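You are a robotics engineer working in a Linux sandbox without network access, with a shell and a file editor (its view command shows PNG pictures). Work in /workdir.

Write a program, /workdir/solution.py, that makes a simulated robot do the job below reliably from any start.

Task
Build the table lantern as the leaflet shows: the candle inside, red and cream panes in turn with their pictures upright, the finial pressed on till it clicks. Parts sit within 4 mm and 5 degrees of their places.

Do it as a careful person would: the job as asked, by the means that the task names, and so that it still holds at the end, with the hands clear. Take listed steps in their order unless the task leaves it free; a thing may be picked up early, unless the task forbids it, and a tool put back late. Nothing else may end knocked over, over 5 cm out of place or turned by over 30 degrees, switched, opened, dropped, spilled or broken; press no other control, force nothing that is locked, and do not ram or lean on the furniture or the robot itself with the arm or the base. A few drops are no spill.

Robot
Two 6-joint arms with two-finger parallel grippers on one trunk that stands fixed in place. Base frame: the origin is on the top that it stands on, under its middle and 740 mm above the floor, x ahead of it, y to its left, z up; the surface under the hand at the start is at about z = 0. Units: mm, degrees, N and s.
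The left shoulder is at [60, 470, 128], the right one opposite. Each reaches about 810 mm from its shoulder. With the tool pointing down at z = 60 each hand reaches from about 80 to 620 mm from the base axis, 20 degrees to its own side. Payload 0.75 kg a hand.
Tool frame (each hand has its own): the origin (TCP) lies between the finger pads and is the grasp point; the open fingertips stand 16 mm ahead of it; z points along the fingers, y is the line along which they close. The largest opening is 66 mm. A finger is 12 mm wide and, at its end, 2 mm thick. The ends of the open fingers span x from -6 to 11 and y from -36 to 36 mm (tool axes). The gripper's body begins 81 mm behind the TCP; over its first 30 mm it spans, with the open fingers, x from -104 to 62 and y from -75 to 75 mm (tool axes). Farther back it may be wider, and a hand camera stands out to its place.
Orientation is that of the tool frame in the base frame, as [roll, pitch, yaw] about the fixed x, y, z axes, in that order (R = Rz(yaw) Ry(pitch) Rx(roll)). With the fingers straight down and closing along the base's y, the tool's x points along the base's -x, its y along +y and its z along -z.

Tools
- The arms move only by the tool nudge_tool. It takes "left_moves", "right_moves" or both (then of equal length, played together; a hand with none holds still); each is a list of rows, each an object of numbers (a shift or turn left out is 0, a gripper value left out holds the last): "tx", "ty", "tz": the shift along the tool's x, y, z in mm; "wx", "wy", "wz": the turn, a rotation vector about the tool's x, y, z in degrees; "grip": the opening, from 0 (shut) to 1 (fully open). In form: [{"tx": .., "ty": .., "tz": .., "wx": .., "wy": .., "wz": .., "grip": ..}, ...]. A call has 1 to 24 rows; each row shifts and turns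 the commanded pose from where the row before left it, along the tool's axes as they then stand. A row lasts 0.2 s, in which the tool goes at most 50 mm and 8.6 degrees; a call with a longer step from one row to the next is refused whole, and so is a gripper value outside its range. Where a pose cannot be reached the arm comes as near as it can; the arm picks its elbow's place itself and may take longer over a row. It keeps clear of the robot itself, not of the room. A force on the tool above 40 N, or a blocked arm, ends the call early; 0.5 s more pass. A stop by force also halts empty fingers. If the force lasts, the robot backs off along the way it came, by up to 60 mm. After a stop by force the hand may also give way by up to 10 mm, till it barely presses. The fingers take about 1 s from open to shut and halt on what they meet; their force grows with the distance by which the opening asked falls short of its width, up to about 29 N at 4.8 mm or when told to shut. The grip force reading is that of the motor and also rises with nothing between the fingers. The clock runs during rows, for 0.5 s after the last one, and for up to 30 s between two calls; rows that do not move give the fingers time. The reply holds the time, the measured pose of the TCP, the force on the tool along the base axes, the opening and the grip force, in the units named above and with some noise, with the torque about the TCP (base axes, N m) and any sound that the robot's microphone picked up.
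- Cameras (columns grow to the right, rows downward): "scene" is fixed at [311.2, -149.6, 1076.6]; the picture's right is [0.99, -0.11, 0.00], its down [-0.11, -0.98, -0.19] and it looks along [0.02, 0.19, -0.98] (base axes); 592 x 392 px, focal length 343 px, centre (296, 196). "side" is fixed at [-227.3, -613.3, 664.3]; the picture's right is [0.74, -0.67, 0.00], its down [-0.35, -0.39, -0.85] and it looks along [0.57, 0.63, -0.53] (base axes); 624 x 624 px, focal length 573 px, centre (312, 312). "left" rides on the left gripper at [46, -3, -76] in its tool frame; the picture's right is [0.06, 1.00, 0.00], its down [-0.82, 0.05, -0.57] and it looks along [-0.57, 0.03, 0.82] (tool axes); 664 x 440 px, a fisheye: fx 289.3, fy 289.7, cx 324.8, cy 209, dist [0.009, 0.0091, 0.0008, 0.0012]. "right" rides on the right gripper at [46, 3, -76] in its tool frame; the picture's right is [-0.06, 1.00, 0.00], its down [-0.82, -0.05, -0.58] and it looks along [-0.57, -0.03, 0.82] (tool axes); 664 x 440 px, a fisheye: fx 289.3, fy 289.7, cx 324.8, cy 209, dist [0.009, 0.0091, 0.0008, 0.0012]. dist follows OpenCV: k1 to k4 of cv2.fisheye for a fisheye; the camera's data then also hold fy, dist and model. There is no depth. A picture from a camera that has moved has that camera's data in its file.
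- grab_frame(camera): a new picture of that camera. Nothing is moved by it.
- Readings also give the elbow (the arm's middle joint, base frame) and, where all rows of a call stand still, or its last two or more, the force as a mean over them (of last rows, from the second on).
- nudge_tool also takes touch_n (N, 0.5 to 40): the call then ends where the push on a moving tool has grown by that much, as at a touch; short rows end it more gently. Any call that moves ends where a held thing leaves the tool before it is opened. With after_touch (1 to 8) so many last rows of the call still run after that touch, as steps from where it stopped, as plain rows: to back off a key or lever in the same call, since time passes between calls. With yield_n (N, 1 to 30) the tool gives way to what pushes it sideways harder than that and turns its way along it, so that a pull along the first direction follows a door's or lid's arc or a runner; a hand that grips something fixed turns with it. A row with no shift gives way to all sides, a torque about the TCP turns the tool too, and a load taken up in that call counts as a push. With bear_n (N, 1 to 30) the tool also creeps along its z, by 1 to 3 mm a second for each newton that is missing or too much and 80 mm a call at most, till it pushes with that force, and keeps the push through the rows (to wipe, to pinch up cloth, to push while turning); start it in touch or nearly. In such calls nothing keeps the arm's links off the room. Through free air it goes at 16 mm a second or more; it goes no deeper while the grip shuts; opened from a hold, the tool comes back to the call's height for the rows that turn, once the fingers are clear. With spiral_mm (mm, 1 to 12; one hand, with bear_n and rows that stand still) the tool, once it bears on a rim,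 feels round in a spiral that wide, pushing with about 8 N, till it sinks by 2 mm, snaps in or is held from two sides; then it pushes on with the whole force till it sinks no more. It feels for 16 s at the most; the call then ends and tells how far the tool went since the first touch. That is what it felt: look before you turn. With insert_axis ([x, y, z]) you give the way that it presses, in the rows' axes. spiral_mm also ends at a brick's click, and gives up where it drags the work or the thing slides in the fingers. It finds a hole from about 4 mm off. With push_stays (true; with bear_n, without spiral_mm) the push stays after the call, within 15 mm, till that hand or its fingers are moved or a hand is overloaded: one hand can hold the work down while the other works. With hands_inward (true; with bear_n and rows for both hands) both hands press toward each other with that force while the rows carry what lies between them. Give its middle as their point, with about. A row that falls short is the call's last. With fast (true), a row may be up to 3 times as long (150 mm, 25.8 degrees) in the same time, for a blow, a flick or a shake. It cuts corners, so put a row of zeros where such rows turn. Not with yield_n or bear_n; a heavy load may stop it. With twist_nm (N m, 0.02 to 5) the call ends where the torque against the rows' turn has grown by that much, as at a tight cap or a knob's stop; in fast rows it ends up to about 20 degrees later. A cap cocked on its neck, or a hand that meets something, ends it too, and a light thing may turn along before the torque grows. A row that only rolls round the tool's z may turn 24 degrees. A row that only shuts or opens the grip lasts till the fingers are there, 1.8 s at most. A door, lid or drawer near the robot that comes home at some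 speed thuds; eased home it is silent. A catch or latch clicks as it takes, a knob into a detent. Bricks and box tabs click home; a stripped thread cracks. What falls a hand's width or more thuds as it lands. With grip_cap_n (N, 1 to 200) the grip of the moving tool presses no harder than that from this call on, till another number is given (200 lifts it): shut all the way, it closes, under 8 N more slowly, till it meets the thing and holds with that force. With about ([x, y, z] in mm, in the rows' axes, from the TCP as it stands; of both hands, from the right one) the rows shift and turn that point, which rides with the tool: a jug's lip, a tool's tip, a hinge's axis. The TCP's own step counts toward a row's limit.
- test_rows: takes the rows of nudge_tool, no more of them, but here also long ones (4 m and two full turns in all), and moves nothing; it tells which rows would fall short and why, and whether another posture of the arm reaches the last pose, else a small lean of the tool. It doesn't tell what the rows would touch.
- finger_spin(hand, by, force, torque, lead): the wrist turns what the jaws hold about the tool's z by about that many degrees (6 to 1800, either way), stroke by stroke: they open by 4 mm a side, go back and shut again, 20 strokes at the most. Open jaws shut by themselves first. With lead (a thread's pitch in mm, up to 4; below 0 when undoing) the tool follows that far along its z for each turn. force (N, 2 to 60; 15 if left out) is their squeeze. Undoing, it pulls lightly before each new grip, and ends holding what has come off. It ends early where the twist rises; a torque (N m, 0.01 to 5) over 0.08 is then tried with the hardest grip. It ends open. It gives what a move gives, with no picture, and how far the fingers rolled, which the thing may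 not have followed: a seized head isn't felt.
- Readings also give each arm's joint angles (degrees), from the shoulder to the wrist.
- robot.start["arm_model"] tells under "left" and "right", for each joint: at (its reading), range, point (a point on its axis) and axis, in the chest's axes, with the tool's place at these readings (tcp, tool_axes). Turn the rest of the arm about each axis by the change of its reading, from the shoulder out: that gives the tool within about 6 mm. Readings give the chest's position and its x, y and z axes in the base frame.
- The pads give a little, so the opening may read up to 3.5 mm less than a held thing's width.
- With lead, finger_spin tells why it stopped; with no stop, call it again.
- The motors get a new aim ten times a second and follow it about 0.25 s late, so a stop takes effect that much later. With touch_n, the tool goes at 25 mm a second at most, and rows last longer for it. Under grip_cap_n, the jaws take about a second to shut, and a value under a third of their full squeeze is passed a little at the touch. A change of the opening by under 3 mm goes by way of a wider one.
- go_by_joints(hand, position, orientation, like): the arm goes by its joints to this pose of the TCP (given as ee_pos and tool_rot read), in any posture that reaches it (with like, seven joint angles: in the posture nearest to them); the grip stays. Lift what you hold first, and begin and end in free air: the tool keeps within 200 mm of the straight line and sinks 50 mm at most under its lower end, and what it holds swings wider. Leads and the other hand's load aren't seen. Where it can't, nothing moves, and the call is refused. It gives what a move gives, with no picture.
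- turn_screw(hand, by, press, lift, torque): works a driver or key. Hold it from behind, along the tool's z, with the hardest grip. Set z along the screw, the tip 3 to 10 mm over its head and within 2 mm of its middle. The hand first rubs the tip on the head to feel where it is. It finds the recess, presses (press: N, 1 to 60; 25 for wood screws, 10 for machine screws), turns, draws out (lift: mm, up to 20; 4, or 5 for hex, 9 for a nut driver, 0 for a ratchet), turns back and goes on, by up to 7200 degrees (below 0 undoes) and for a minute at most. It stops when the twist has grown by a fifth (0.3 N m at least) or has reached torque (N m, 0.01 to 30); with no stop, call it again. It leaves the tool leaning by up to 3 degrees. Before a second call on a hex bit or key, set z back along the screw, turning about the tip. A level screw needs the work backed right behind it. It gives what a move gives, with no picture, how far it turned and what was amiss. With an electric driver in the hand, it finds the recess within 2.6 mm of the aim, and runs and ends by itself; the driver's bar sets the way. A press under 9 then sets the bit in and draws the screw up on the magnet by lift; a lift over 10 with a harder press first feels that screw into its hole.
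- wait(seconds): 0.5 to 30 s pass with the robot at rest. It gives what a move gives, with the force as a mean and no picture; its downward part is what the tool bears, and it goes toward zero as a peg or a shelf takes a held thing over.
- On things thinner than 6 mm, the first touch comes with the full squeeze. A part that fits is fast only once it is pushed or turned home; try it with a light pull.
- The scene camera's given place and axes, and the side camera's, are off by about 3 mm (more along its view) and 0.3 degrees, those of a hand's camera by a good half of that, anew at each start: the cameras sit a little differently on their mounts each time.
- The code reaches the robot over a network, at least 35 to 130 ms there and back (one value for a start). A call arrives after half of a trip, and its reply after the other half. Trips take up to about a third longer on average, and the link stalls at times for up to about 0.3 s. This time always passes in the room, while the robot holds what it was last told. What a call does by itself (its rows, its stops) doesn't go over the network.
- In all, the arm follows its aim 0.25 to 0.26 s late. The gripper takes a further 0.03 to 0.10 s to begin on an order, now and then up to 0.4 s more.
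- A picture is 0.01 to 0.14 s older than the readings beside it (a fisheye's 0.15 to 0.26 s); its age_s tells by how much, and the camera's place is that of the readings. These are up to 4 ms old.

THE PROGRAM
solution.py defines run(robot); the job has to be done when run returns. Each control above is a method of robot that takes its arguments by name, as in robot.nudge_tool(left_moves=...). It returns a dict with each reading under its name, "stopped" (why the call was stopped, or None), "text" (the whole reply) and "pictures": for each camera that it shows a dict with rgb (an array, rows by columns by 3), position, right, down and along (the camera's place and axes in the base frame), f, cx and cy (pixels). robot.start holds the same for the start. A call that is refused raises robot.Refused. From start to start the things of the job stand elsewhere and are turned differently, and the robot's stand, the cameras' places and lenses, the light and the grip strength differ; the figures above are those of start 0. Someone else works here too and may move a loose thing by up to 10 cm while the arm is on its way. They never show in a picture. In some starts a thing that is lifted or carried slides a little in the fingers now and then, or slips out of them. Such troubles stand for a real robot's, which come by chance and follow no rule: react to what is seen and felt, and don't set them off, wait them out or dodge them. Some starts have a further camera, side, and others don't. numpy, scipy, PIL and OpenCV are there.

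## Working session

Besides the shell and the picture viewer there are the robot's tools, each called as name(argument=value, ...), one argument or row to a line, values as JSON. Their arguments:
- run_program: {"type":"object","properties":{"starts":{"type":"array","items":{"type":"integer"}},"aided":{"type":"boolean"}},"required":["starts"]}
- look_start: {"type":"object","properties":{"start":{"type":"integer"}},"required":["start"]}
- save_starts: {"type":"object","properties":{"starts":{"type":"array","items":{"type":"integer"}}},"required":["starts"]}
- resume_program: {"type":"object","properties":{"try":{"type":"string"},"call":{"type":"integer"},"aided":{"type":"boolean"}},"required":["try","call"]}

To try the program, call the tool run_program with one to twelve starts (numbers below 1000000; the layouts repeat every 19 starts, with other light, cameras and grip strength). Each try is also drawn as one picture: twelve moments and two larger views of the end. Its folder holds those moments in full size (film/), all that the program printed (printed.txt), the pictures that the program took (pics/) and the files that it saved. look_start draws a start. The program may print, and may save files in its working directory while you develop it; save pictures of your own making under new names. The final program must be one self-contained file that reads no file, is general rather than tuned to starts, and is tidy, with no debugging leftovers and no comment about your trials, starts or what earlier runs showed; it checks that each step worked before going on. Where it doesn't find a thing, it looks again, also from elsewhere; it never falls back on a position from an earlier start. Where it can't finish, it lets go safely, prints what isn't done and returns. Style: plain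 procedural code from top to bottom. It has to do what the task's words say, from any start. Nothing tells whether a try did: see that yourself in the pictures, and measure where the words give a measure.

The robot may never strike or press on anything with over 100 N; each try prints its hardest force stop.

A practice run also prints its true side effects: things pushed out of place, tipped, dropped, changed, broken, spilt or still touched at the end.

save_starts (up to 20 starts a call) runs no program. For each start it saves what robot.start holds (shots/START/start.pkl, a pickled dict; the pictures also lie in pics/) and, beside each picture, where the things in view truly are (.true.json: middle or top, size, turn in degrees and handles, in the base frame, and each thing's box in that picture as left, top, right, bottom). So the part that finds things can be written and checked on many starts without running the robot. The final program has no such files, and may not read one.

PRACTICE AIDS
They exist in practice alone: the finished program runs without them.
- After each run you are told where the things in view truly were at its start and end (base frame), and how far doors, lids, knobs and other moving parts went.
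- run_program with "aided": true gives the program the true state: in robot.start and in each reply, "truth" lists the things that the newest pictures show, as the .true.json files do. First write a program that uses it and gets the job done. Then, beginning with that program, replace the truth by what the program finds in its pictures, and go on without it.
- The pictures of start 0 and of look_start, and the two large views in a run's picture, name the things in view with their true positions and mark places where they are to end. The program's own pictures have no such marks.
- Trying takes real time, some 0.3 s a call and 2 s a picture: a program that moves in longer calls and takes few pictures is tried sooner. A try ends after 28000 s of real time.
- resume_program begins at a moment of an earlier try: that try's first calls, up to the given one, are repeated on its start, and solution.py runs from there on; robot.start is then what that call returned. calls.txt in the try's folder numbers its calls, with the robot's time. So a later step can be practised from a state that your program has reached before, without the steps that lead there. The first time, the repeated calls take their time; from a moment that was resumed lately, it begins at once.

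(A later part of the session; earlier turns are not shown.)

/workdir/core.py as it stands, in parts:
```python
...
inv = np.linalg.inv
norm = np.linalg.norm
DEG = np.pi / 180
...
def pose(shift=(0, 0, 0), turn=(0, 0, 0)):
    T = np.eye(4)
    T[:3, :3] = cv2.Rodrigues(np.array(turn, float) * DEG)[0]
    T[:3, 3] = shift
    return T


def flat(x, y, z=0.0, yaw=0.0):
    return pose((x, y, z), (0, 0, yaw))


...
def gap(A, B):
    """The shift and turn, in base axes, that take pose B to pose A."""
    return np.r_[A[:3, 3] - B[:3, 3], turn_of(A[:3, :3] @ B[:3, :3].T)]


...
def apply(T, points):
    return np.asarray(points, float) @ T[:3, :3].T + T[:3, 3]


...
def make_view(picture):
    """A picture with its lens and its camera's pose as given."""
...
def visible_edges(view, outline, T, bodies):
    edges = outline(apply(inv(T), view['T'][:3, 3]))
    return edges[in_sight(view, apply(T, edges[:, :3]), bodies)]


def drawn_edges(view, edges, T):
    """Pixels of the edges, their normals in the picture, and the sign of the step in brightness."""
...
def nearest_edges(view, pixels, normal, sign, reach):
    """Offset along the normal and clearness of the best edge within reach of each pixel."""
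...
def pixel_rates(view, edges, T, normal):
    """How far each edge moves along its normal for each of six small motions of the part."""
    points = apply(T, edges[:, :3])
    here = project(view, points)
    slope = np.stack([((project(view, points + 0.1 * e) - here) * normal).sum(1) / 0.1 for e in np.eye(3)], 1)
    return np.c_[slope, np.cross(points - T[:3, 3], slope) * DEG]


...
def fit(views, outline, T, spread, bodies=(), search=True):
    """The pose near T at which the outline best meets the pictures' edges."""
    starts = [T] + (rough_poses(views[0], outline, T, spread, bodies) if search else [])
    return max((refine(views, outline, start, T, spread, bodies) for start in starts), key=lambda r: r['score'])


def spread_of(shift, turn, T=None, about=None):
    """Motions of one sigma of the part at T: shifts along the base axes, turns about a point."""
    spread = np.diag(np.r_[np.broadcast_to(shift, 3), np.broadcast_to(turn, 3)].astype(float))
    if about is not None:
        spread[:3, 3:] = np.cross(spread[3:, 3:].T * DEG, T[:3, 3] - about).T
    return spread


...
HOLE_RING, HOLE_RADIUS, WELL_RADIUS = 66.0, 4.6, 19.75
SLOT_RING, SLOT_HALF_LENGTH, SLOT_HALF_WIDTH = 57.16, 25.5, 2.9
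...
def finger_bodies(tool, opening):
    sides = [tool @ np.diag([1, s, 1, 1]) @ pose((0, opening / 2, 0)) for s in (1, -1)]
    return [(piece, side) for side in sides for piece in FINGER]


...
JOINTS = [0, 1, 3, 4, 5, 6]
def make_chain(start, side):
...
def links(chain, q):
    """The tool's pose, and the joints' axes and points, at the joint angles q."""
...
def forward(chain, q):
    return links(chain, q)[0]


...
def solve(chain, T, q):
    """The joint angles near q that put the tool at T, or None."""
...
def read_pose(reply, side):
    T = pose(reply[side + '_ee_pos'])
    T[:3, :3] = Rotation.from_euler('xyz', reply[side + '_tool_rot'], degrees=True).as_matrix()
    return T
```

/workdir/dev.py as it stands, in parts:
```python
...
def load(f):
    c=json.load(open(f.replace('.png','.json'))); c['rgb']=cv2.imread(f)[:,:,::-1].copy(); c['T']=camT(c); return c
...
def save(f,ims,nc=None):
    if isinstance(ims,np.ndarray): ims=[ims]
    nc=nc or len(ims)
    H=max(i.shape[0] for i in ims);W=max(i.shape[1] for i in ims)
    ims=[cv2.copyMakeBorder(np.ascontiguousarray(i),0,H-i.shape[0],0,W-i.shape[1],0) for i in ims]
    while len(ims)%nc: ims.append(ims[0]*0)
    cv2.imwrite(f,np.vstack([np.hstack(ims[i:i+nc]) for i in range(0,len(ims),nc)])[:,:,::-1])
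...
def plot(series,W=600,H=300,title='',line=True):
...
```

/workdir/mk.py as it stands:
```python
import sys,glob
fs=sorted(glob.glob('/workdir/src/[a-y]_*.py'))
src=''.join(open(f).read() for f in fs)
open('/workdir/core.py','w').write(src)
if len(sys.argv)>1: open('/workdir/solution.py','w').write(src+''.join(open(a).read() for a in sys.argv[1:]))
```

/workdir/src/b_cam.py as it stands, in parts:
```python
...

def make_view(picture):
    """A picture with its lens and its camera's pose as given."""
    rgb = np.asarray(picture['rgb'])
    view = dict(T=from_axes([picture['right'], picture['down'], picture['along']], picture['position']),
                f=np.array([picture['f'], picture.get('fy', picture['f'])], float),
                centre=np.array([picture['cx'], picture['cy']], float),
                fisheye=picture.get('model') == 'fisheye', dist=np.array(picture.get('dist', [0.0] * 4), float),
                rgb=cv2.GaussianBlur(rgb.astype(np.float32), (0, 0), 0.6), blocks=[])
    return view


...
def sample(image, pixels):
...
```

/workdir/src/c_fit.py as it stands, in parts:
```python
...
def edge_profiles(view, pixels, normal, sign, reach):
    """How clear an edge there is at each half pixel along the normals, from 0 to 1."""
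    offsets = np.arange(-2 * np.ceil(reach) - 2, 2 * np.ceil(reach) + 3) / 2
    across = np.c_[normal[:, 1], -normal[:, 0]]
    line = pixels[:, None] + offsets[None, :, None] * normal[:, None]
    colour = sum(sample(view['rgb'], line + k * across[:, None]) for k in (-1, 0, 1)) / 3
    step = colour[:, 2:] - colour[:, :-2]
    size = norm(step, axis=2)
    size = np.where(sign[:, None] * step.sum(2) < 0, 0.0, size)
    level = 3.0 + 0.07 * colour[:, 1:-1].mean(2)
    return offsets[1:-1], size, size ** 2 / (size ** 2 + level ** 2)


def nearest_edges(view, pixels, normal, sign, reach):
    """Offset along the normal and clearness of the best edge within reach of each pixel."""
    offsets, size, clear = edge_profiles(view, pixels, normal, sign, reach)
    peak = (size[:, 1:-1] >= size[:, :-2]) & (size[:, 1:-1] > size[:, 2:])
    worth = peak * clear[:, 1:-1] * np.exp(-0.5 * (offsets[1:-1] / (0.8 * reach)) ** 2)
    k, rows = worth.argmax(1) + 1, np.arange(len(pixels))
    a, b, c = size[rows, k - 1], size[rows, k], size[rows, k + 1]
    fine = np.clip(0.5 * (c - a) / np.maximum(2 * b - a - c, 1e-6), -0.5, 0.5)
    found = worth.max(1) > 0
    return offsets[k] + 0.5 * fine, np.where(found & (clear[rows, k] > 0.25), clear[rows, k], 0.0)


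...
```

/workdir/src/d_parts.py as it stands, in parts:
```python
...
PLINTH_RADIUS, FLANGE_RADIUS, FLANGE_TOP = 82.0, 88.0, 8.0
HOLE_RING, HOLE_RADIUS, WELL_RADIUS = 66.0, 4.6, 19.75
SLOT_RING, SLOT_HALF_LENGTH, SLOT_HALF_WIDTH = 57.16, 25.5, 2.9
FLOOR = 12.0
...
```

```bash
cd /workdir; cat > /tmp/a.py <<'E'
import sys;sys.path.insert(0,'/workdir')
from dv import *
L=pickle.load(open('runs/004_start14/log.pkl','rb'));S=pickle.load(open('shots/14/start.pkl','rb'))
ch={h:make_chain(S,h) for h in('left','right')}
for i,l in enumerate(L):
    h=l['h'];M=read_pose(l['r'],h);l['q']=solve(ch[h],M,np.array(l['r'][h+'_joint angles'])[JOINTS]);l['qc']=solve(ch[h],l['cmd'],l['q'])
    if not l['tag'].startswith('fine'): 
        extra=[k for k in l['r'] if k not in S and k not in('truth',) and 'allow' not in k]
        print(i,l['tag'],l['cmd'][:3,3],gap(M,l['cmd']).round(1),l['q'].round(0),extra, [l['r'][k] for k in extra])
ims=[]
for j in range(5):
    A=[l for l in L if l['tag']=='fine%d'%j];t=np.arange(len(A))
    a=np.array([l['qc'][j] for l in A]);b=np.array([l['q'][j] for l in A])
    ims.append(plot([(t[:25],a[:25]-a[0]),(t[:25],b[:25]-b[0]),(t[25:42],a[25:42]-a[25]+1),(t[25:42],b[25:42]-b[25]+1)],600,300,'j%d'%j))
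save('v/a.png',ims,3)
E
python3 /tmp/a.py | tr -s ' '
```

```text
0 rack [200. 310. 230.] [ 1.9 -0.6 -1. 0.6 0.2 -0.2] [ 49. -27. 116. -0. 92. 48.] ['left_mean force', 'right_mean force'] [[3.28, -3.99, 3.52], [1.52, 0.01, 0.75]]
1 rack [240. 310. 170.] [ 0.6 0.7 1.7 0. -0.5 0. ] [ 42. -22. 123. -0. 79. 42.] ['left_mean force', 'right_mean force'] [[0.03, -0.51, 2.99], [0.97, 0.05, 0.67]]
2 rack [200. 260. 170.] [ 1. -0.1 -1.9 0.5 -0.3 0.2] [ 64. -22. 124. -10. 74. 66.] ['left_mean force', 'right_mean force'] [[1.8, -4.01, 1.77], [1.08, 0.04, 0.65]]
3 rack [300. 310. 170.] [ 1.3 1.1 -1.8 0.4 -0.1 0. ] [ 34. -12. 115. -0. 77. 34.] ['left_mean force', 'right_mean force'] [[-3.89, 2.97, -2.74], [0.94, 0.1, 0.57]]
4 rack [346. 220. 160.] [-0.5 3.2 -2.1 0.5 -0.3 -0.1] [38. 10. 91. 6. 87. 37.] ['left_mean force', 'right_mean force'] [[-4.99, 3.89, -2.07], [0.81, 0.15, 0.37]]
5 rack [400. 310. 200.] [ 0.7 -1.1 -8.3 0.6 1.2 0.2] [25. 5. 91. -0. 85. 25.] ['left_mean force', 'right_mean force'] [[3.2, -1.75, -1.79], [0.7, 0.03, 0.42]]
6 rack [436. 400. 160.] [ 1.1 0.4 2.4 0. -0.3 0.2] [10. 6. 96. -0. 78. 11.] ['left_mean force', 'right_mean force'] [[0.49, 0.04, 3.17], [0.61, 0.17, 0.26]]
7 rack [330. 330. 200.] [ 2.9 -0.2 -2.1 0.2 0.1 0.2] [ 27. -9. 106. -0. 83. -33.] ['left_mean force', 'right_mean force'] [[6.64, -3.42, 0.89], [0.25, 0.32, 0.09]]
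8 rack [330. 330. 200.] [ 2.5 0. -2.3 0.1 0.2 0.3] [ 27. -9. 106. -0. 83. -73.] ['left_mean force', 'right_mean force'] [[6.35, -3.04, 1.41], [0.56, 0.08, 0.3]]
9 rack [300. 280. 220.] [ 0.4 1.6 -4.2 0.8 0.3 -0.1] [ 38. -10. 103. -0. 87. 88.] ['left_mean force', 'right_mean force'] [[-1.08, 0.95, -2.98], [0.39, -0.02, 0.32]]
10 rack [300. 250. 200.] [ 1.7 0.4 -3.5 0.9 -0.1 0.5] [ 46. -18. 117. -7. 63. 19.] ['left_mean force', 'right_mean force'] [[4.64, -4.65, 2.0], [0.23, -0.07, 0.23]]
11 rack [130. 310. 160.] [24.5 -9.7 3.3 0.7 0.9 -3.1] [ 86. -36. 137. -25. 77. 88.] ['the left upper arm leant on something, up to 17 N', 'stops so far', 'stopped in row 6 (left hand)'] ['', 1, 'the arm was blocked; the commanded pose is now the measured one']
12 rack [150. 310. 150.] [ 23.8 -12.2 3.1 0.1 0.8 -2.7] [ 56. -27. 130. 1. 77. 53.] ['left_mean force', 'right_mean force', 'stops so far'] [[-2.22, 3.26, -3.15], [0.31, 0.15, 0.33], 1]
13 plinth [150. 310. 230.] [ 26. -13.9 1.5 0.5 1.1 -2.7] [ 56. -28. 116. 1. 93. 53.] ['stops so far'] [1]
14 plinth [230. 100. 220.] [ 15.3 -16.1 0. 0.3 0.8 -2.7] [64. 14. 73. 1. 94. 61.] ['left_mean force', 'right_mean force', 'stops so far'] [[-3.33, 6.85, -3.76], [0.26, 0.08, 0.28], 1]
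15 plinth [200. 40. 150.] [ 10.1 -12.1 2.3 0.8 0.8 -2.8] [67. 26. 68. 9. 91. 64.] ['left_mean force', 'right_mean force', 'stops so far'] [[-3.46, 8.78, -1.98], [-0.09, -0.18, -0.18], 1]
16 plinth [200. 40. 100.] [ 9.7 -14.8 6.5 0. 0.5 -2.9] [64. 31. 71. 18. 89. 59.] ['left_mean force', 'right_mean force', 'stops so far'] [[0.28, -0.62, 2.47], [0.03, 0.0, -0.13], 1]
17 plinth [170. 30. 90.] [ 9.6 -12.9 2.8 0.6 1.2 -2.7] [70. 37. 63. 13. 97. 37.] ['left_mean force', 'right_mean force', 'stops so far'] [[-4.25, 10.52, -1.36], [-0.04, -0.2, 0.29], 1]
18 plinth [180. 20. 160.] [ 10.8 -15.8 -6.9 1.6 1.2 -2.7] [ 73. 20. 77. 2. 75. -10.] ['left_mean force', 'right_mean force', 'stops so far'] [[3.2, -11.1, 1.3], [-0.01, 0.18, 0.09], 1]
19 plinth [140. 90. 130.] [ 13.5 -12.5 -1.8 1. 1. -2.7] [ 79. 1. 111. -6. 51. 19.] ['left_mean force', 'right_mean force', 'stops so far'] [[1.68, -7.54, 0.02], [0.25, 0.31, 0.0], 1]
20 plinth [170. 30. 140.] [ 12. -12.6 1.8 0.5 0.7 -2.6] [ 75. 23. 74. 1. 83. -58.] ['left_mean force', 'right_mean force', 'stops so far'] [[-2.29, 8.64, -1.97], [0.13, 0.33, 0.25], 1]
21 plinth [200. 40. 160.] [ 10.5 -15.3 0.7 0.7 0.9 -3. ] [71. 23. 70. 1. 87. 38.] ['left_mean force', 'right_mean force', 'stops so far'] [[-2.53, 8.14, -2.54], [0.16, -0.08, -0.06], 1]
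22 plinth [200. 90. 160.] [ 12.8 -17.5 -4.7 1.3 1.1 -3.2] [ 69. 15. 84. 1. 82. 105.] ['left_mean force', 'right_mean force', 'stops so far'] [[3.56, -9.89, 1.05], [0.4, 0.07, -0.12], 1]
23 plinth [190. 90. 160.] [ 15.5 -15.9 -4.9 1.2 1.2 -3. ] [ 69. 14. 85. 1. 82. 146.] ['left_mean force', 'right_mean force', 'stops so far'] [[4.17, -9.45, 1.06], [-0.06, 0.02, -0.23], 1]
24 plinth [220. 60. 160.] [ 12.6 -16.2 2.4 0.6 1.4 -2.5] [ 74. 17. 80. -13. 79. 73.] ['left_mean force', 'right_mean force', 'stops so far'] [[-0.5, 2.4, 0.8], [-0.06, 0.02, -0.09], 1]
238 right [ 380. -300. 200.] [-4. -1.1 -0.4 -0.2 0.2 -0.1] [28. 0. 95. -0. 85. 28.] ['left_mean force', 'right_mean force', 'stops so far'] [[4.51, -3.56, 2.29], [-6.46, -3.21, -2.56], 1]
239 right [ 400. -230. 150.] [ 0.8 -2.6 -2.1 -0.4 -0.2 -0. ] [32. 18. 82. 5. 89. 32.] ['left_mean force', 'right_mean force', 'stops so far'] [[4.12, -3.0, 2.0], [-7.55, -5.07, -2.74], 1]
240 right [ 373. -230. 110.] [ 1.7 -1.1 -5.6 -0.8 0.5 -0.3] [ 37. 11. 99. -0. 70. -22.] ['left_mean force', 'right_mean force', 'stops so far'] [[3.51, -2.78, 1.35], [7.87, 6.11, 0.09], 1]
241 right [ 300. -250. 90.] [ 2.8 -0.9 -1.5 -0.6 0. -0.1] [ 55. -14. 144. -55. 27. 80.] ['left_mean force', 'right_mean force', 'stops so far'] [[3.18, -2.37, 1.12], [4.55, 5.13, -1.74], 1]
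242 right [ 280. -260. 40.] [ 4.1 1. 1.8 0. -0.3 -0.3] [ 70. 7. 161. -124. 58. 169.] ['left_mean force', 'right_mean force', 'stops so far'] [[2.61, -2.35, 1.0], [1.34, 1.8, 3.53], 1]
243 right [ 280. -260. 150.] [-1.2 -2.1 -4.8 -1. -0.1 0.3] [ 55. -23. 134. -24. 47. 47.] ['left_mean force', 'right_mean force', 'stops so far'] [[2.43, -2.29, 0.84], [-0.11, -0.13, -4.2], 1]
244 right [ 200. -150. 200.] [ 1.1 -3.4 -2.5 -0.5 -0.8 0.1] [66. -2. 98. -1. 84. 66.] ['left_mean force', 'right_mean force', 'stops so far'] [[2.14, -1.66, 0.9], [-2.4, -6.13, -3.45], 1]
245 right [ 150. -148. 120.] [ 2.3 -0.7 0.7 0. -0.9 -0.4] [ 73. 5. 105. 1. 79. 13.] ['left_mean force', 'right_mean force', 'stops so far'] [[2.15, -1.73, 0.6], [0.38, 0.71, 3.53], 1]
246 right [ 130. -220. 60.] [ 4.6 -1. -1.7 -0.5 -0.8 -0.6] [ 78. -26. 161. -47. 8. 53.] ['left_mean force', 'right_mean force', 'stops so far'] [[1.92, -1.74, 0.6], [2.42, 5.64, -0.49], 1]
247 right [ 130. -220. 150.] [ 0.4 -4.4 -4.1 -0.6 -0.7 0.2] [ 76. -30. 136. -3. 54. 7.] ['left_mean force', 'right_mean force', 'stops so far'] [[1.75, -1.27, 0.37], [-1.59, -4.04, -2.42], 1]
248 right [184. -20. 170.] [-0.9 -2.3 -5.3 -1. -0.5 0.1] [ 75. 22. 72. -1. 87. -15.] ['left_mean force', 'right_mean force', 'stops so far'] [[1.55, -1.29, 0.39], [-2.54, -7.91, -2.58], 1]
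249 right [190. 0. 130.] [ 1.2 -2.7 -4.9 -1. -0.7 0.1] [72. 33. 61. 6. 94. 42.] ['left_mean force', 'right_mean force', 'stops so far'] [[1.44, -0.93, 0.18], [-4.15, -11.22, -2.09], 1]
250 right [200. -30. 150.] [ 1.3 -0.9 -12.7 -2. -0.5 -0. ] [ 69. 18. 83. 7. 74. -52.] ['left_mean force', 'right_mean force', 'stops so far'] [[1.04, -0.71, 0.01], [4.39, 11.24, 1.03], 1]
251 right [290. -20. 130.] [ 1.3 -0.2 -9.1 -1.6 -0.1 0.2] [64. 14. 97. -4. 40. 6.] ['left_mean force', 'right_mean force', 'stops so far'] [[1.1, -0.87, -0.24], [3.5, 6.91, 0.25], 1]
252 right [350. 20. 60.] [ 0.1 -5.5 -4.4 -1.5 -0.2 0.1] [59. 26. 96. -0. 19. -1.] ['left_mean force', 'right_mean force', 'stops so far'] [[0.85, -0.92, 0.1], [-4.19, -6.76, 1.41], 1]
253 right [350. 20. 150.] [ 1.6 -3.7 -20.6 -2.6 0.5 0. ] [59. 21. 88. -0. 33. -1.] ['left_mean force', 'right_mean force', 'stops so far'] [[0.6, -0.49, -0.18], [0.19, 0.58, -5.11], 1]
```

View /workdir/v/a.png

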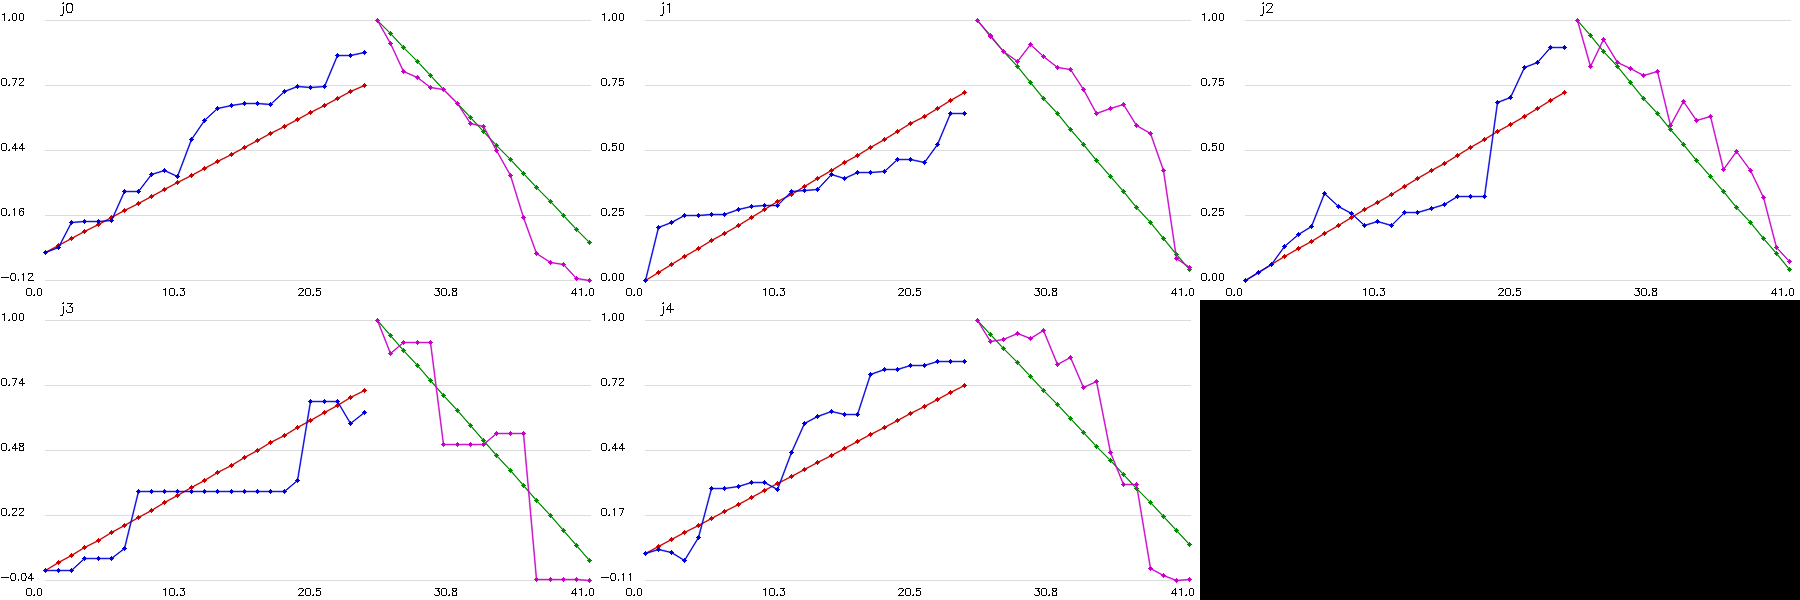

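```bash
cd /workdir; cat > cal.py <<'E'
from dv import *
def prep(run,start):
    L=pickle.load(open(run+'/log.pkl','rb'));S=pickle.load(open('shots/%d/start.pkl'%start,'rb'))
    ch={h:make_chain(S,h) for h in('left','right')};P=[]
    for i,l in enumerate(L):
        if 'pics' not in l: continue
        h=l['h'];M=read_pose(l['r'],h);l['q']=solve(ch[h],M,np.array(l['r'][h+'_joint angles'])[JOINTS]);l['M']=M;l['i']=i
        l['v']=make_view(l['pics'][h]);l['v']['blocks']=finger_bodies(M,l['r'][h+'_width']);l['C']=l['v']['T'].copy();l['ch']=ch[h]
        P.append(l)
    return P,ch,S
def torques(ch,q):
    T,ax,pt=links(ch,q)
    ms=[((pt[1]+pt[2])/2,1.2,2),((pt[2]+pt[4])/2,1.0,4),(apply(T,(0,0,-120)),1.0,6)]
    tau=np.zeros(6)
    for p,m,n in ms: tau[:n]+=(np.cross(p-pt[:n],(0,0,-9.81e-3*m))*ax[:n]).sum(1)
    return tau
def truecam(l,x):
    q=l['q'];return forward(l['ch'],q+x[:6]+x[12:18]*torques(l['ch'],q))@inv(forward(l['ch'],q))@l['M']@pose(x[6:9],x[9:12])@inv(l['M'])@l['C']
E
cat > /tmp/a.py <<'E'
import sys;sys.path.insert(0,'/workdir')
from cal import *
P,ch,S=prep('runs/004_start14',14)
W=flat(184,33,0,-25);X={}
for h in ch:
    O=[]
    for l in P:
        if l['h']!=h: continue
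        v=l['v'];r=fit([v],plinth_outline,W,spread_of(4,2.5,W,v['T'][:3,3]))
        if r['share']>.75 and r['count']>100: l['fit']=r;O.append(l)
    for name,sig in (('offsets',np.r_[[3]*6,[1.5]*3,[.2]*3,[1e-6]*6]),('+sag',np.r_[[3]*6,[1.5]*3,[.2]*3,[1]*6])):
        def res(z,raw=False):
            x=z[:18]*sig;Wt=W@flat(z[18]*.3,z[19]*.3,0,z[20]*.3)
            g=[gap(l['C']@inv(truecam(l,x))@Wt,l['fit']['T']) for l in O]
            if raw: return np.array(g)
            return np.concatenate([np.linalg.solve(l['fit']['spread'],a) for l,a in zip(O,g)]+[z])
        s=least_squares(res,np.zeros(21));print(h,name,len(O),'cost',s.cost,s.x[:18]*sig,s.x[18:]*.3)
    X[h]=s.x[:18]*sig
    for l,g in zip(O,res(s.x,True)): print(l['i'],'%.2f %d'%(l['fit']['share'],l['fit']['count']),g,'%.0f'%norm(l['C'][:3,3]-W[:3,3]))
pickle.dump(X,open('/tmp/X14.pkl','wb'))
E
python3 /tmp/a.py | tr -s ' '
```

```text
left offsets 19 cost 417.3404351351742 [-1.35 -0.01 0.26 -0.26 2.87 -3.66 1.55 0.57 -0.93 -0.2 -0.14 0.02 -0. -0. -0. 0. -0. -0. ] [-1.69 1.78 0.89]
left +sag 19 cost 318.05123326362445 [-1.32 0.64 -0.3 -0.32 2.91 -3.63 1.65 0.96 -2.8 -0.02 -0.18 0.02 -0. -0.03 0.09 -0.44 -0.72 0.03] [-1.5 1.57 0.87]
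0 0.97 420 [ 0.49 0.64 0.42 0.15 -0.37 0.11] 410
1 0.90 220 [ 0.29 -1.16 -1.4 0.11 -0.63 0.2 ] 370
2 0.97 297 [ 0.9 -0.18 0.23 0.08 -0.42 0.17] 326
4 1.00 115 [-0.6 -1.1 -1.41 0.31 -0.35 0.07] 331
8 0.92 538 [ 0.25 -0.55 -0.27 0.35 -0.13 0.24] 465
10 0.92 336 [-0.41 0.46 0.24 0.29 -0.18 0.08] 359
11 0.96 305 [-0.29 -0.41 -0.89 0.11 -0.45 -0.02] 358
12 0.87 200 [ 0.06 -0.48 -0.13 0.13 -0.41 -0.01] 354
14 0.95 204 [ 0.33 0.79 0.82 0.88 -0.73 0.22] 301
15 0.78 445 [ 0.14 0.21 -0.07 0.64 -0.69 0.09] 235
16 0.93 421 [-0.25 0.21 -0.24 0.52 -0.4 -0.05] 194
17 0.92 367 [ 0.19 -0.05 -0.13 0.41 -0.72 0.05] 181
18 0.95 342 [ 0.02 0.4 0.08 0.33 -0.55 0.11] 223
19 0.93 431 [ 0.36 -0.15 -0.42 0.26 -0.35 0.02] 222
20 0.89 406 [-0.06 -0.03 0.18 0.38 -0.11 0.06] 220
21 0.90 330 [ 0.14 0.16 0.06 0.63 -0.96 0.17] 238
22 0.96 220 [ 0.31 0.06 -0.73 0.62 -0.87 0.18] 231
23 0.89 223 [ 0.31 0.27 -0.32 0.63 -0.69 -0.02] 230
24 0.91 175 [ 0.42 -0.18 0.48 1.1 -0.73 0.36] 225
right offsets 9 cost 32.33395092197502 [ 1.08 0.27 -0.28 -2.74 -0.22 -3.75 -0.4 1.96 1.17 0.1 -0.01 -0.02 0. -0. -0. 0. 0. 0. ] [ 0.08 -0.43 -0.09]
right +sag 9 cost 24.254121131670548 [ 1.09 0.45 -0.19 -2.75 -0.17 -3.74 -0.34 1.89 0.88 0.06 -0.03 -0.02 0. -0.01 -0.05 -0.17 -0.03 -0. ] [ 0.01 -0.12 -0.09]
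243 1.00 184 [-0.05 -1.3 0.49 -0.01 -0.19 -0.23] 370
244 0.97 473 [-0.16 -0.22 0.19 -0.06 0.05 -0.03] 329
245 0.96 440 [ 0.18 -0.04 -0.07 -0.1 0.12 0.05] 295
247 0.96 505 [-0.22 0.25 -0.03 -0.06 0.13 -0.05] 387
248 0.89 420 [ 0.07 0.05 0.15 0.2 0.05 -0.01] 260
249 0.92 358 [ 0.02 0.19 -0.26 0.16 -0.05 0.01] 214
250 0.98 384 [-0. -0.21 0.12 -0.06 0.14 0.06] 239
251 0.98 278 [-0.08 0.17 -0.2 0.1 0.05 0.08] 213
252 1.00 123 [ 0.65 -1.68 0.85 -0.2 0.13 0.09] 173
```

```bash
cd /workdir; cat >> cal.py <<'E'
def truecam(l,x):
    q=l['q'];ch=l['ch'];B=pose(ch['points'][0])
    dq=x[:6]+x[12:18]*torques(ch,q)+x[24:30]*np.sin(q*DEG)+x[30:36]*np.cos(q*DEG)
    return B@pose(x[18:21],x[21:24])@inv(B)@forward(ch,q+dq)@inv(forward(ch,q))@l['M']@pose(x[6:9],x[9:12])@inv(l['M'])@l['C']
E
cat > /tmp/a.py <<'E'
import sys;sys.path.insert(0,'/workdir')
from cal import *
P,ch,S=prep('runs/004_start14',14)
W=flat(184,33,0,-25);X={}
o=[1e-6]*6
for h in ch:
    O=[]
    for l in P:
        if l['h']!=h: continue
        v=l['v'];r=fit([v],plinth_outline,W,spread_of(4,2.5,W,v['T'][:3,3]))
        if r['share']>.75 and r['count']>100: l['fit']=r;O.append(l)
    b=np.r_[[3]*6,[1.5]*3,[.2]*3]
    for name,sig in (('sin',np.r_[b,o,o,[1]*12]),('all',np.r_[b,[.3]*6,[3]*3,[1]*3,[1]*12]),('base',np.r_[b,o,[3]*3,[1]*3,o,o])):
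        n=len(sig)
        def res(z,raw=False):
            x=z[:n]*sig;Wt=W@flat(z[n]*.3,z[n+1]*.3,0,z[n+2]*.3)
            g=[gap(l['C']@inv(truecam(l,x))@Wt,l['fit']['T']) for l in O]
            if raw: return np.array(g)
            return np.concatenate([np.linalg.solve(l['fit']['spread'],a) for l,a in zip(O,g)]+[z])
        s=least_squares(res,np.zeros(n+3),diff_step=None);print(h,name,len(O),'cost %.1f'%s.cost,*(s.x[:n]*sig).reshape(-1,6),s.x[n:]*.3)
    X[h]=s.x[:n]*sig
    if h=='left':
      for l,g in zip(O,res(s.x,True)): print(l['i'],'%.2f %d'%(l['fit']['share'],l['fit']['count']),g,'%.0f'%norm(l['C'][:3,3]-W[:3,3]))
pickle.dump(X,open('/tmp/X14.pkl','wb'))
E
python3 /tmp/a.py | tr -s ' '
```

```text
left sin 19 cost 181.4 [-0.28 0.99 -0.01 1.01 3.23 -3.44] [ 1.52 1.13 -1.58 0.03 -0.2 0.02] [-0. 0. -0. 0. 0. -0.] [ 0. 0. -0. -0. -0. 0.] [-0.96 -0.68 -0.35 -0.01 -0.19 -0.17] [-0.08 -0.35 0.28 -1.44 0.23 0.06] [-0.68 0.63 0.85]
left all 19 cost 129.1 [-0.09 0.55 0.5 0.98 3.6 -3.53] [ 1.87 1.5 -0.49 0.2 -0.32 0.02] [ 0. -0.01 -0.04 -0.19 -0.02 0. ] [ 4.78 -3.14 0.03 0.42 -0.22 0.01] [-0.53 -0.29 -0.21 -0.34 -0.31 -0.1 ] [-0.39 -0.73 0.3 -1.41 0.28 0.01] [-0.06 0.01 0.3 ]
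left base 19 cost 299.0 [-0.71 -0.32 0.5 -0.25 2.73 -3.65] [ 1.7 0.76 -0.43 -0.13 -0.23 0.02] [-0. -0. -0. 0. 0. 0.] [ 5.02 -1.98 3.79 0.62 -0.09 0.08] [ 0. 0. 0. -0. -0. -0.] [-0. -0. 0. 0. -0. 0.] [-0.05 -0. 0.33]
0 0.97 420 [ 0.22 0.94 0.59 -0.09 0.16 0.09] 410
1 0.90 220 [ 0.16 -0.98 -0.84 -0.21 -0.07 0.17] 370
2 0.97 297 [ 0.76 -0.27 0.14 -0.1 -0.12 0.14] 326
4 1.00 115 [-0.65 -0.95 -0.41 -0.1 0.2 0.05] 331
8 0.92 538 [0.07 0.02 0.21 0.07 0.52 0.21] 465
10 0.92 336 [-0.59 0.5 0.63 -0.04 0.23 0.01] 359
11 0.96 305 [-0.62 -0.32 -0.89 0.05 -0.44 -0.02] 358
12 0.87 200 [-0.07 -0.37 -0.15 -0.07 0.06 -0.04] 354
14 0.95 204 [ 0.19 0.73 0.85 0.59 -0.43 0.21] 301
15 0.78 445 [ 0.03 0.25 -0.03 0.33 -0.37 0.07] 235
16 0.93 421 [-0.2 0.31 -0.11 0.18 -0. -0.09] 194
17 0.92 367 [ 0.23 0.07 -0.02 0.2 -0.33 0.01] 181
18 0.95 342 [-0.06 0.3 0.01 0.1 -0.29 0.09] 223
19 0.93 431 [ 0.16 -0.72 -0.48 -0.02 -0.16 -0.04] 222
20 0.89 406 [-0.09 -0.01 0.12 0.29 0.08 0.05] 220
21 0.90 330 [-0.03 0.14 0.06 0.36 -0.68 0.17] 238
22 0.96 220 [ 0.32 -0.17 -0.78 0.32 -0.69 0.16] 231
23 0.89 223 [ 0.42 0.04 -0.45 0.37 -0.59 -0.04] 230
24 0.91 175 [ 0.27 -0.45 0.41 0.8 -0.6 0.35] 225
right sin 9 cost 16.3 [ 0.93 0.82 -0.67 -3.37 -0.35 -3.81] [-0.47 1.71 0.44 0.02 0.06 -0.02] [-0. 0. -0. 0. 0. 0.] [-0. -0. -0. 0. -0. -0.] [ 0.24 -0.06 0.28 0.32 0.14 0.01] [-0.09 -0.41 -0.1 0.56 -0.07 0.14] [-0.03 0.13 -0.07]
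right all 9 cost 11.7 [ 0.98 0.66 -0.22 -2.39 -0.67 -3.84] [-0.33 1.61 0.1 0.02 0.02 -0.02] [-0. -0.03 -0.09 -0.01 -0.1 -0. ] [ 0.25 -0.05 -0.52 -0.38 0.2 0.11] [0.11 0.03 0.26 0.24 0.45 0.02] [-0.11 -0.5 0.08 -0.44 0.25 0.16] [-0. -0. -0.03]
right base 9 cost 23.9 [ 1.04 -0.36 -0.24 -2.77 -0.26 -3.71] [-0.46 1.89 1.23 0.09 0.04 -0.02] [ 0. -0. -0. 0. 0. 0.] [ 0.57 -0.17 0.62 -0.58 0.32 0.12] [ 0. -0. 0. -0. -0. 0.] [ 0. 0. -0. 0. -0. 0.] [-0.01 -0. -0.06]
```

```bash
cd /workdir; cat > /tmp/a.py <<'E'
import sys;sys.path.insert(0,'/workdir')
from cal import *
P,ch,S=prep('runs/004_start14',14)
W=flat(184,33,0,-25)
names='deck_apo slot_apo slot_w slot_l hole_ring hole_r well_r darkbias goldbias f cx cy k1'.split()
def dpar(e):
    D=np.zeros((len(e),7,3))
    for i,r in enumerate(e):
        p=r[:2];R=norm(p);a=np.arctan2(p[1],p[0])/DEG
        u=lambda a:np.array([np.cos(a*DEG),np.sin(a*DEG),0])
        n=u(np.round((a-30)/60)*60+30);t=np.cross([0,0,1],n);c=u(np.round(a/60)*60)
        if R<25: D[i,6]=u(a)
        elif not r[6:].any(): D[i,0]=n
        elif norm(p-c[:2]*HOLE_RING)<HOLE_RADIUS+.1: D[i,4]=c;D[i,5,:2]=(p-c[:2]*HOLE_RING)/HOLE_RADIUS
        elif abs(r[3:6]@t)>.9: D[i,1]=n;D[i,2]=n*np.sign(p@n[:2]-SLOT_RING)
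        else: D[i,3]=t*np.sign(p@t[:2])
    return D
for h in ch:
  A=[];B=[]
  for l in P:
    if l['h']!=h: continue
    v=l['v'];r=fit([v],plinth_outline,W,spread_of(4,2.5,W,v['T'][:3,3]))
    if r['share']<.75 or r['count']<150 or norm(v['T'][:3,3]-W[:3,3])>335: continue
    T=r['T'];e=visible_edges(v,plinth_outline,T,());px,n,s=drawn_edges(v,e,T);off,cl=nearest_edges(v,px,n,s,1.5)
    J=pixel_rates(v,e,T,n);D=dpar(e)@T[:3,:3].T;G=np.einsum('nk,npk->np',J[:,:3],D)
    inward=-(dpar(e)[:,[2,3,5,6]].sum(1));gold=(inward*e[:,6:]).sum(1)<-.5
    d=px-v['centre'];r2=(d*d).sum(1)/289**2
    G=np.c_[G,-s*(~gold),-s*gold,(d*n).sum(1)/289,n,(d*n).sum(1)*r2*.01]
    w=np.sqrt(cl*(abs(off)<1.3));J,G,off=J*w[:,None],G*w[:,None],off*w
    Q=np.linalg.qr(J)[0];A.append(G-Q@(Q.T@G));B.append(off-Q@(Q.T@off))
  A,B=np.concatenate(A),np.concatenate(B)
  for cols in ([0,1,2,3,5,6,7,8],[0,1,2,3,5,6,7,8,9,10,11,12]):
    x=np.linalg.lstsq(A[:,cols],B,rcond=None)[0];rms=(B-A[:,cols]@x).std();sd=np.sqrt(np.diag(inv(A[:,cols].T@A[:,cols])))*rms
    print(h,'rms %.3f -> %.3f'%(B.std(),rms),' '.join('%s %.2f(%.2f)'%(names[c],a,b) for c,a,b in zip(cols,x,sd)))
E
python3 /tmp/a.py | tr -s ' '
```

```text
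left rms 0.219 -> 0.177 deck_apo 0.00(0.01) slot_apo -0.06(0.01) slot_w 0.30(0.02) slot_l 0.17(0.02) hole_r 0.39(0.02) well_r 0.33(0.02) darkbias 0.47(0.02) goldbias -0.75(0.03)
left rms 0.219 -> 0.174 deck_apo -0.00(0.01) slot_apo -0.05(0.01) slot_w 0.30(0.02) slot_l 0.17(0.02) hole_r 0.38(0.02) well_r 0.34(0.02) darkbias 0.47(0.02) goldbias -0.76(0.03) f 1.12(0.43) cx 2.29(0.32) cy 2.31(0.57) k1 -0.14(0.05)
right rms 0.209 -> 0.175 deck_apo -0.11(0.02) slot_apo -0.03(0.01) slot_w 0.24(0.02) slot_l 0.11(0.02) hole_r 0.32(0.02) well_r 0.24(0.02) darkbias 0.34(0.02) goldbias -0.61(0.03)
right rms 0.209 -> 0.171 deck_apo -0.11(0.02) slot_apo -0.02(0.01) slot_w 0.25(0.02) slot_l 0.12(0.02) hole_r 0.33(0.02) well_r 0.28(0.02) darkbias 0.35(0.02) goldbias -0.66(0.03) f 3.84(0.45) cx -3.85(0.67) cy 4.34(0.76) k1 -0.08(0.05)
```

```bash
cd /workdir; sed -i 's/66.0, 4.6, 19.75/66.0, 4.95, 20.0/; s/57.16, 25.5, 2.9/57.16, 25.6, 3.1/' src/d_parts.py
python3 - <<'E'
s=open('/workdir/src/b_cam.py').read()
s=s.replace("""    rgb = np.asarray(picture['rgb'])
""","""    light = cv2.GaussianBlur((np.asarray(picture['rgb'], np.float32) / 255) ** GAMMA, (0, 0), 0.6)
""").replace("rgb=cv2.GaussianBlur(rgb.astype(np.float32), (0, 0), 0.6), blocks=[])","light=light, rgb=255 * light ** (1 / GAMMA), blocks=[])").replace("def make_view","GAMMA = 2.2\n\n\ndef make_view")
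open('/workdir/src/b_cam.py','w').write(s)
s=open('/workdir/src/c_fit.py').read()
old=s[s.index("    colour = sum(sample"):s.index("def nearest_edges")]
new='''    light = sum(sample(view['light'], line + k * across[:, None]) for k in (-1, 0, 1)) / 3
    step = light[:, 2:] - light[:, :-2]
    size = np.where(sign[:, None] * step.sum(2) < 0, 0.0, norm(step, axis=2))
    colour = 255 * light ** (1 / GAMMA)
    contrast = norm(colour[:, 2:] - colour[:, :-2], axis=2)
    level = 3.0 + 0.07 * colour[:, 1:-1].mean(2)
    return offsets[1:-1], size, contrast ** 2 / (contrast ** 2 + level ** 2)


'''
open('/workdir/src/c_fit.py','w').write(s.replace(old,new))
E
python3 mk.py; python3 /tmp/a.py | tr -s ' '; cat > /tmp/b.py <<'E'
import sys;sys.path.insert(0,'/workdir')
from cal import *
P,ch,S=prep('runs/004_start14',14)
ims=[]
for l in P:
    if l['i']==17: ims.append(cv2.resize(l['pics']['left']['rgb'][60:200,200:420],None,fx=5,fy=5,interpolation=cv2.INTER_NEAREST))
for l in P:
    if l['i'] in(242,): ims.append(cv2.resize(gam(l['pics']['right']['rgb'][0:240,130:530]),None,fx=3,fy=3,interpolation=cv2.INTER_CUBIC))
for l in P:
    if l['i'] in(246,252): ims.append(cv2.resize(gam(l['pics']['right']['rgb'][0:240,130:530]),None,fx=3,fy=3,interpolation=cv2.INTER_CUBIC))
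save('v/a.png',ims,2)
E
python3 /tmp/b.py
```

```text
left rms 0.243 -> 0.186 deck_apo 0.08(0.01) slot_apo -0.06(0.01) slot_w 0.14(0.02) slot_l 0.11(0.02) hole_r 0.09(0.02) well_r 0.13(0.02) darkbias 0.16(0.02) goldbias -0.82(0.03)
left rms 0.243 -> 0.180 deck_apo 0.07(0.01) slot_apo -0.05(0.01) slot_w 0.16(0.02) slot_l 0.12(0.02) hole_r 0.10(0.02) well_r 0.18(0.02) darkbias 0.17(0.02) goldbias -0.87(0.03) f 3.88(0.45) cx 2.91(0.33) cy 5.87(0.60) k1 -0.06(0.05)
right rms 0.237 -> 0.180 deck_apo -0.06(0.02) slot_apo -0.03(0.01) slot_w 0.13(0.02) slot_l 0.06(0.02) hole_r 0.05(0.02) well_r 0.05(0.02) darkbias 0.16(0.02) goldbias -0.77(0.03)
right rms 0.237 -> 0.169 deck_apo -0.08(0.02) slot_apo -0.02(0.01) slot_w 0.15(0.02) slot_l 0.08(0.02) hole_r 0.07(0.02) well_r 0.12(0.02) darkbias 0.18(0.02) goldbias -0.86(0.03) f 7.28(0.45) cx -4.91(0.66) cy 7.37(0.75) k1 -0.04(0.05)
```

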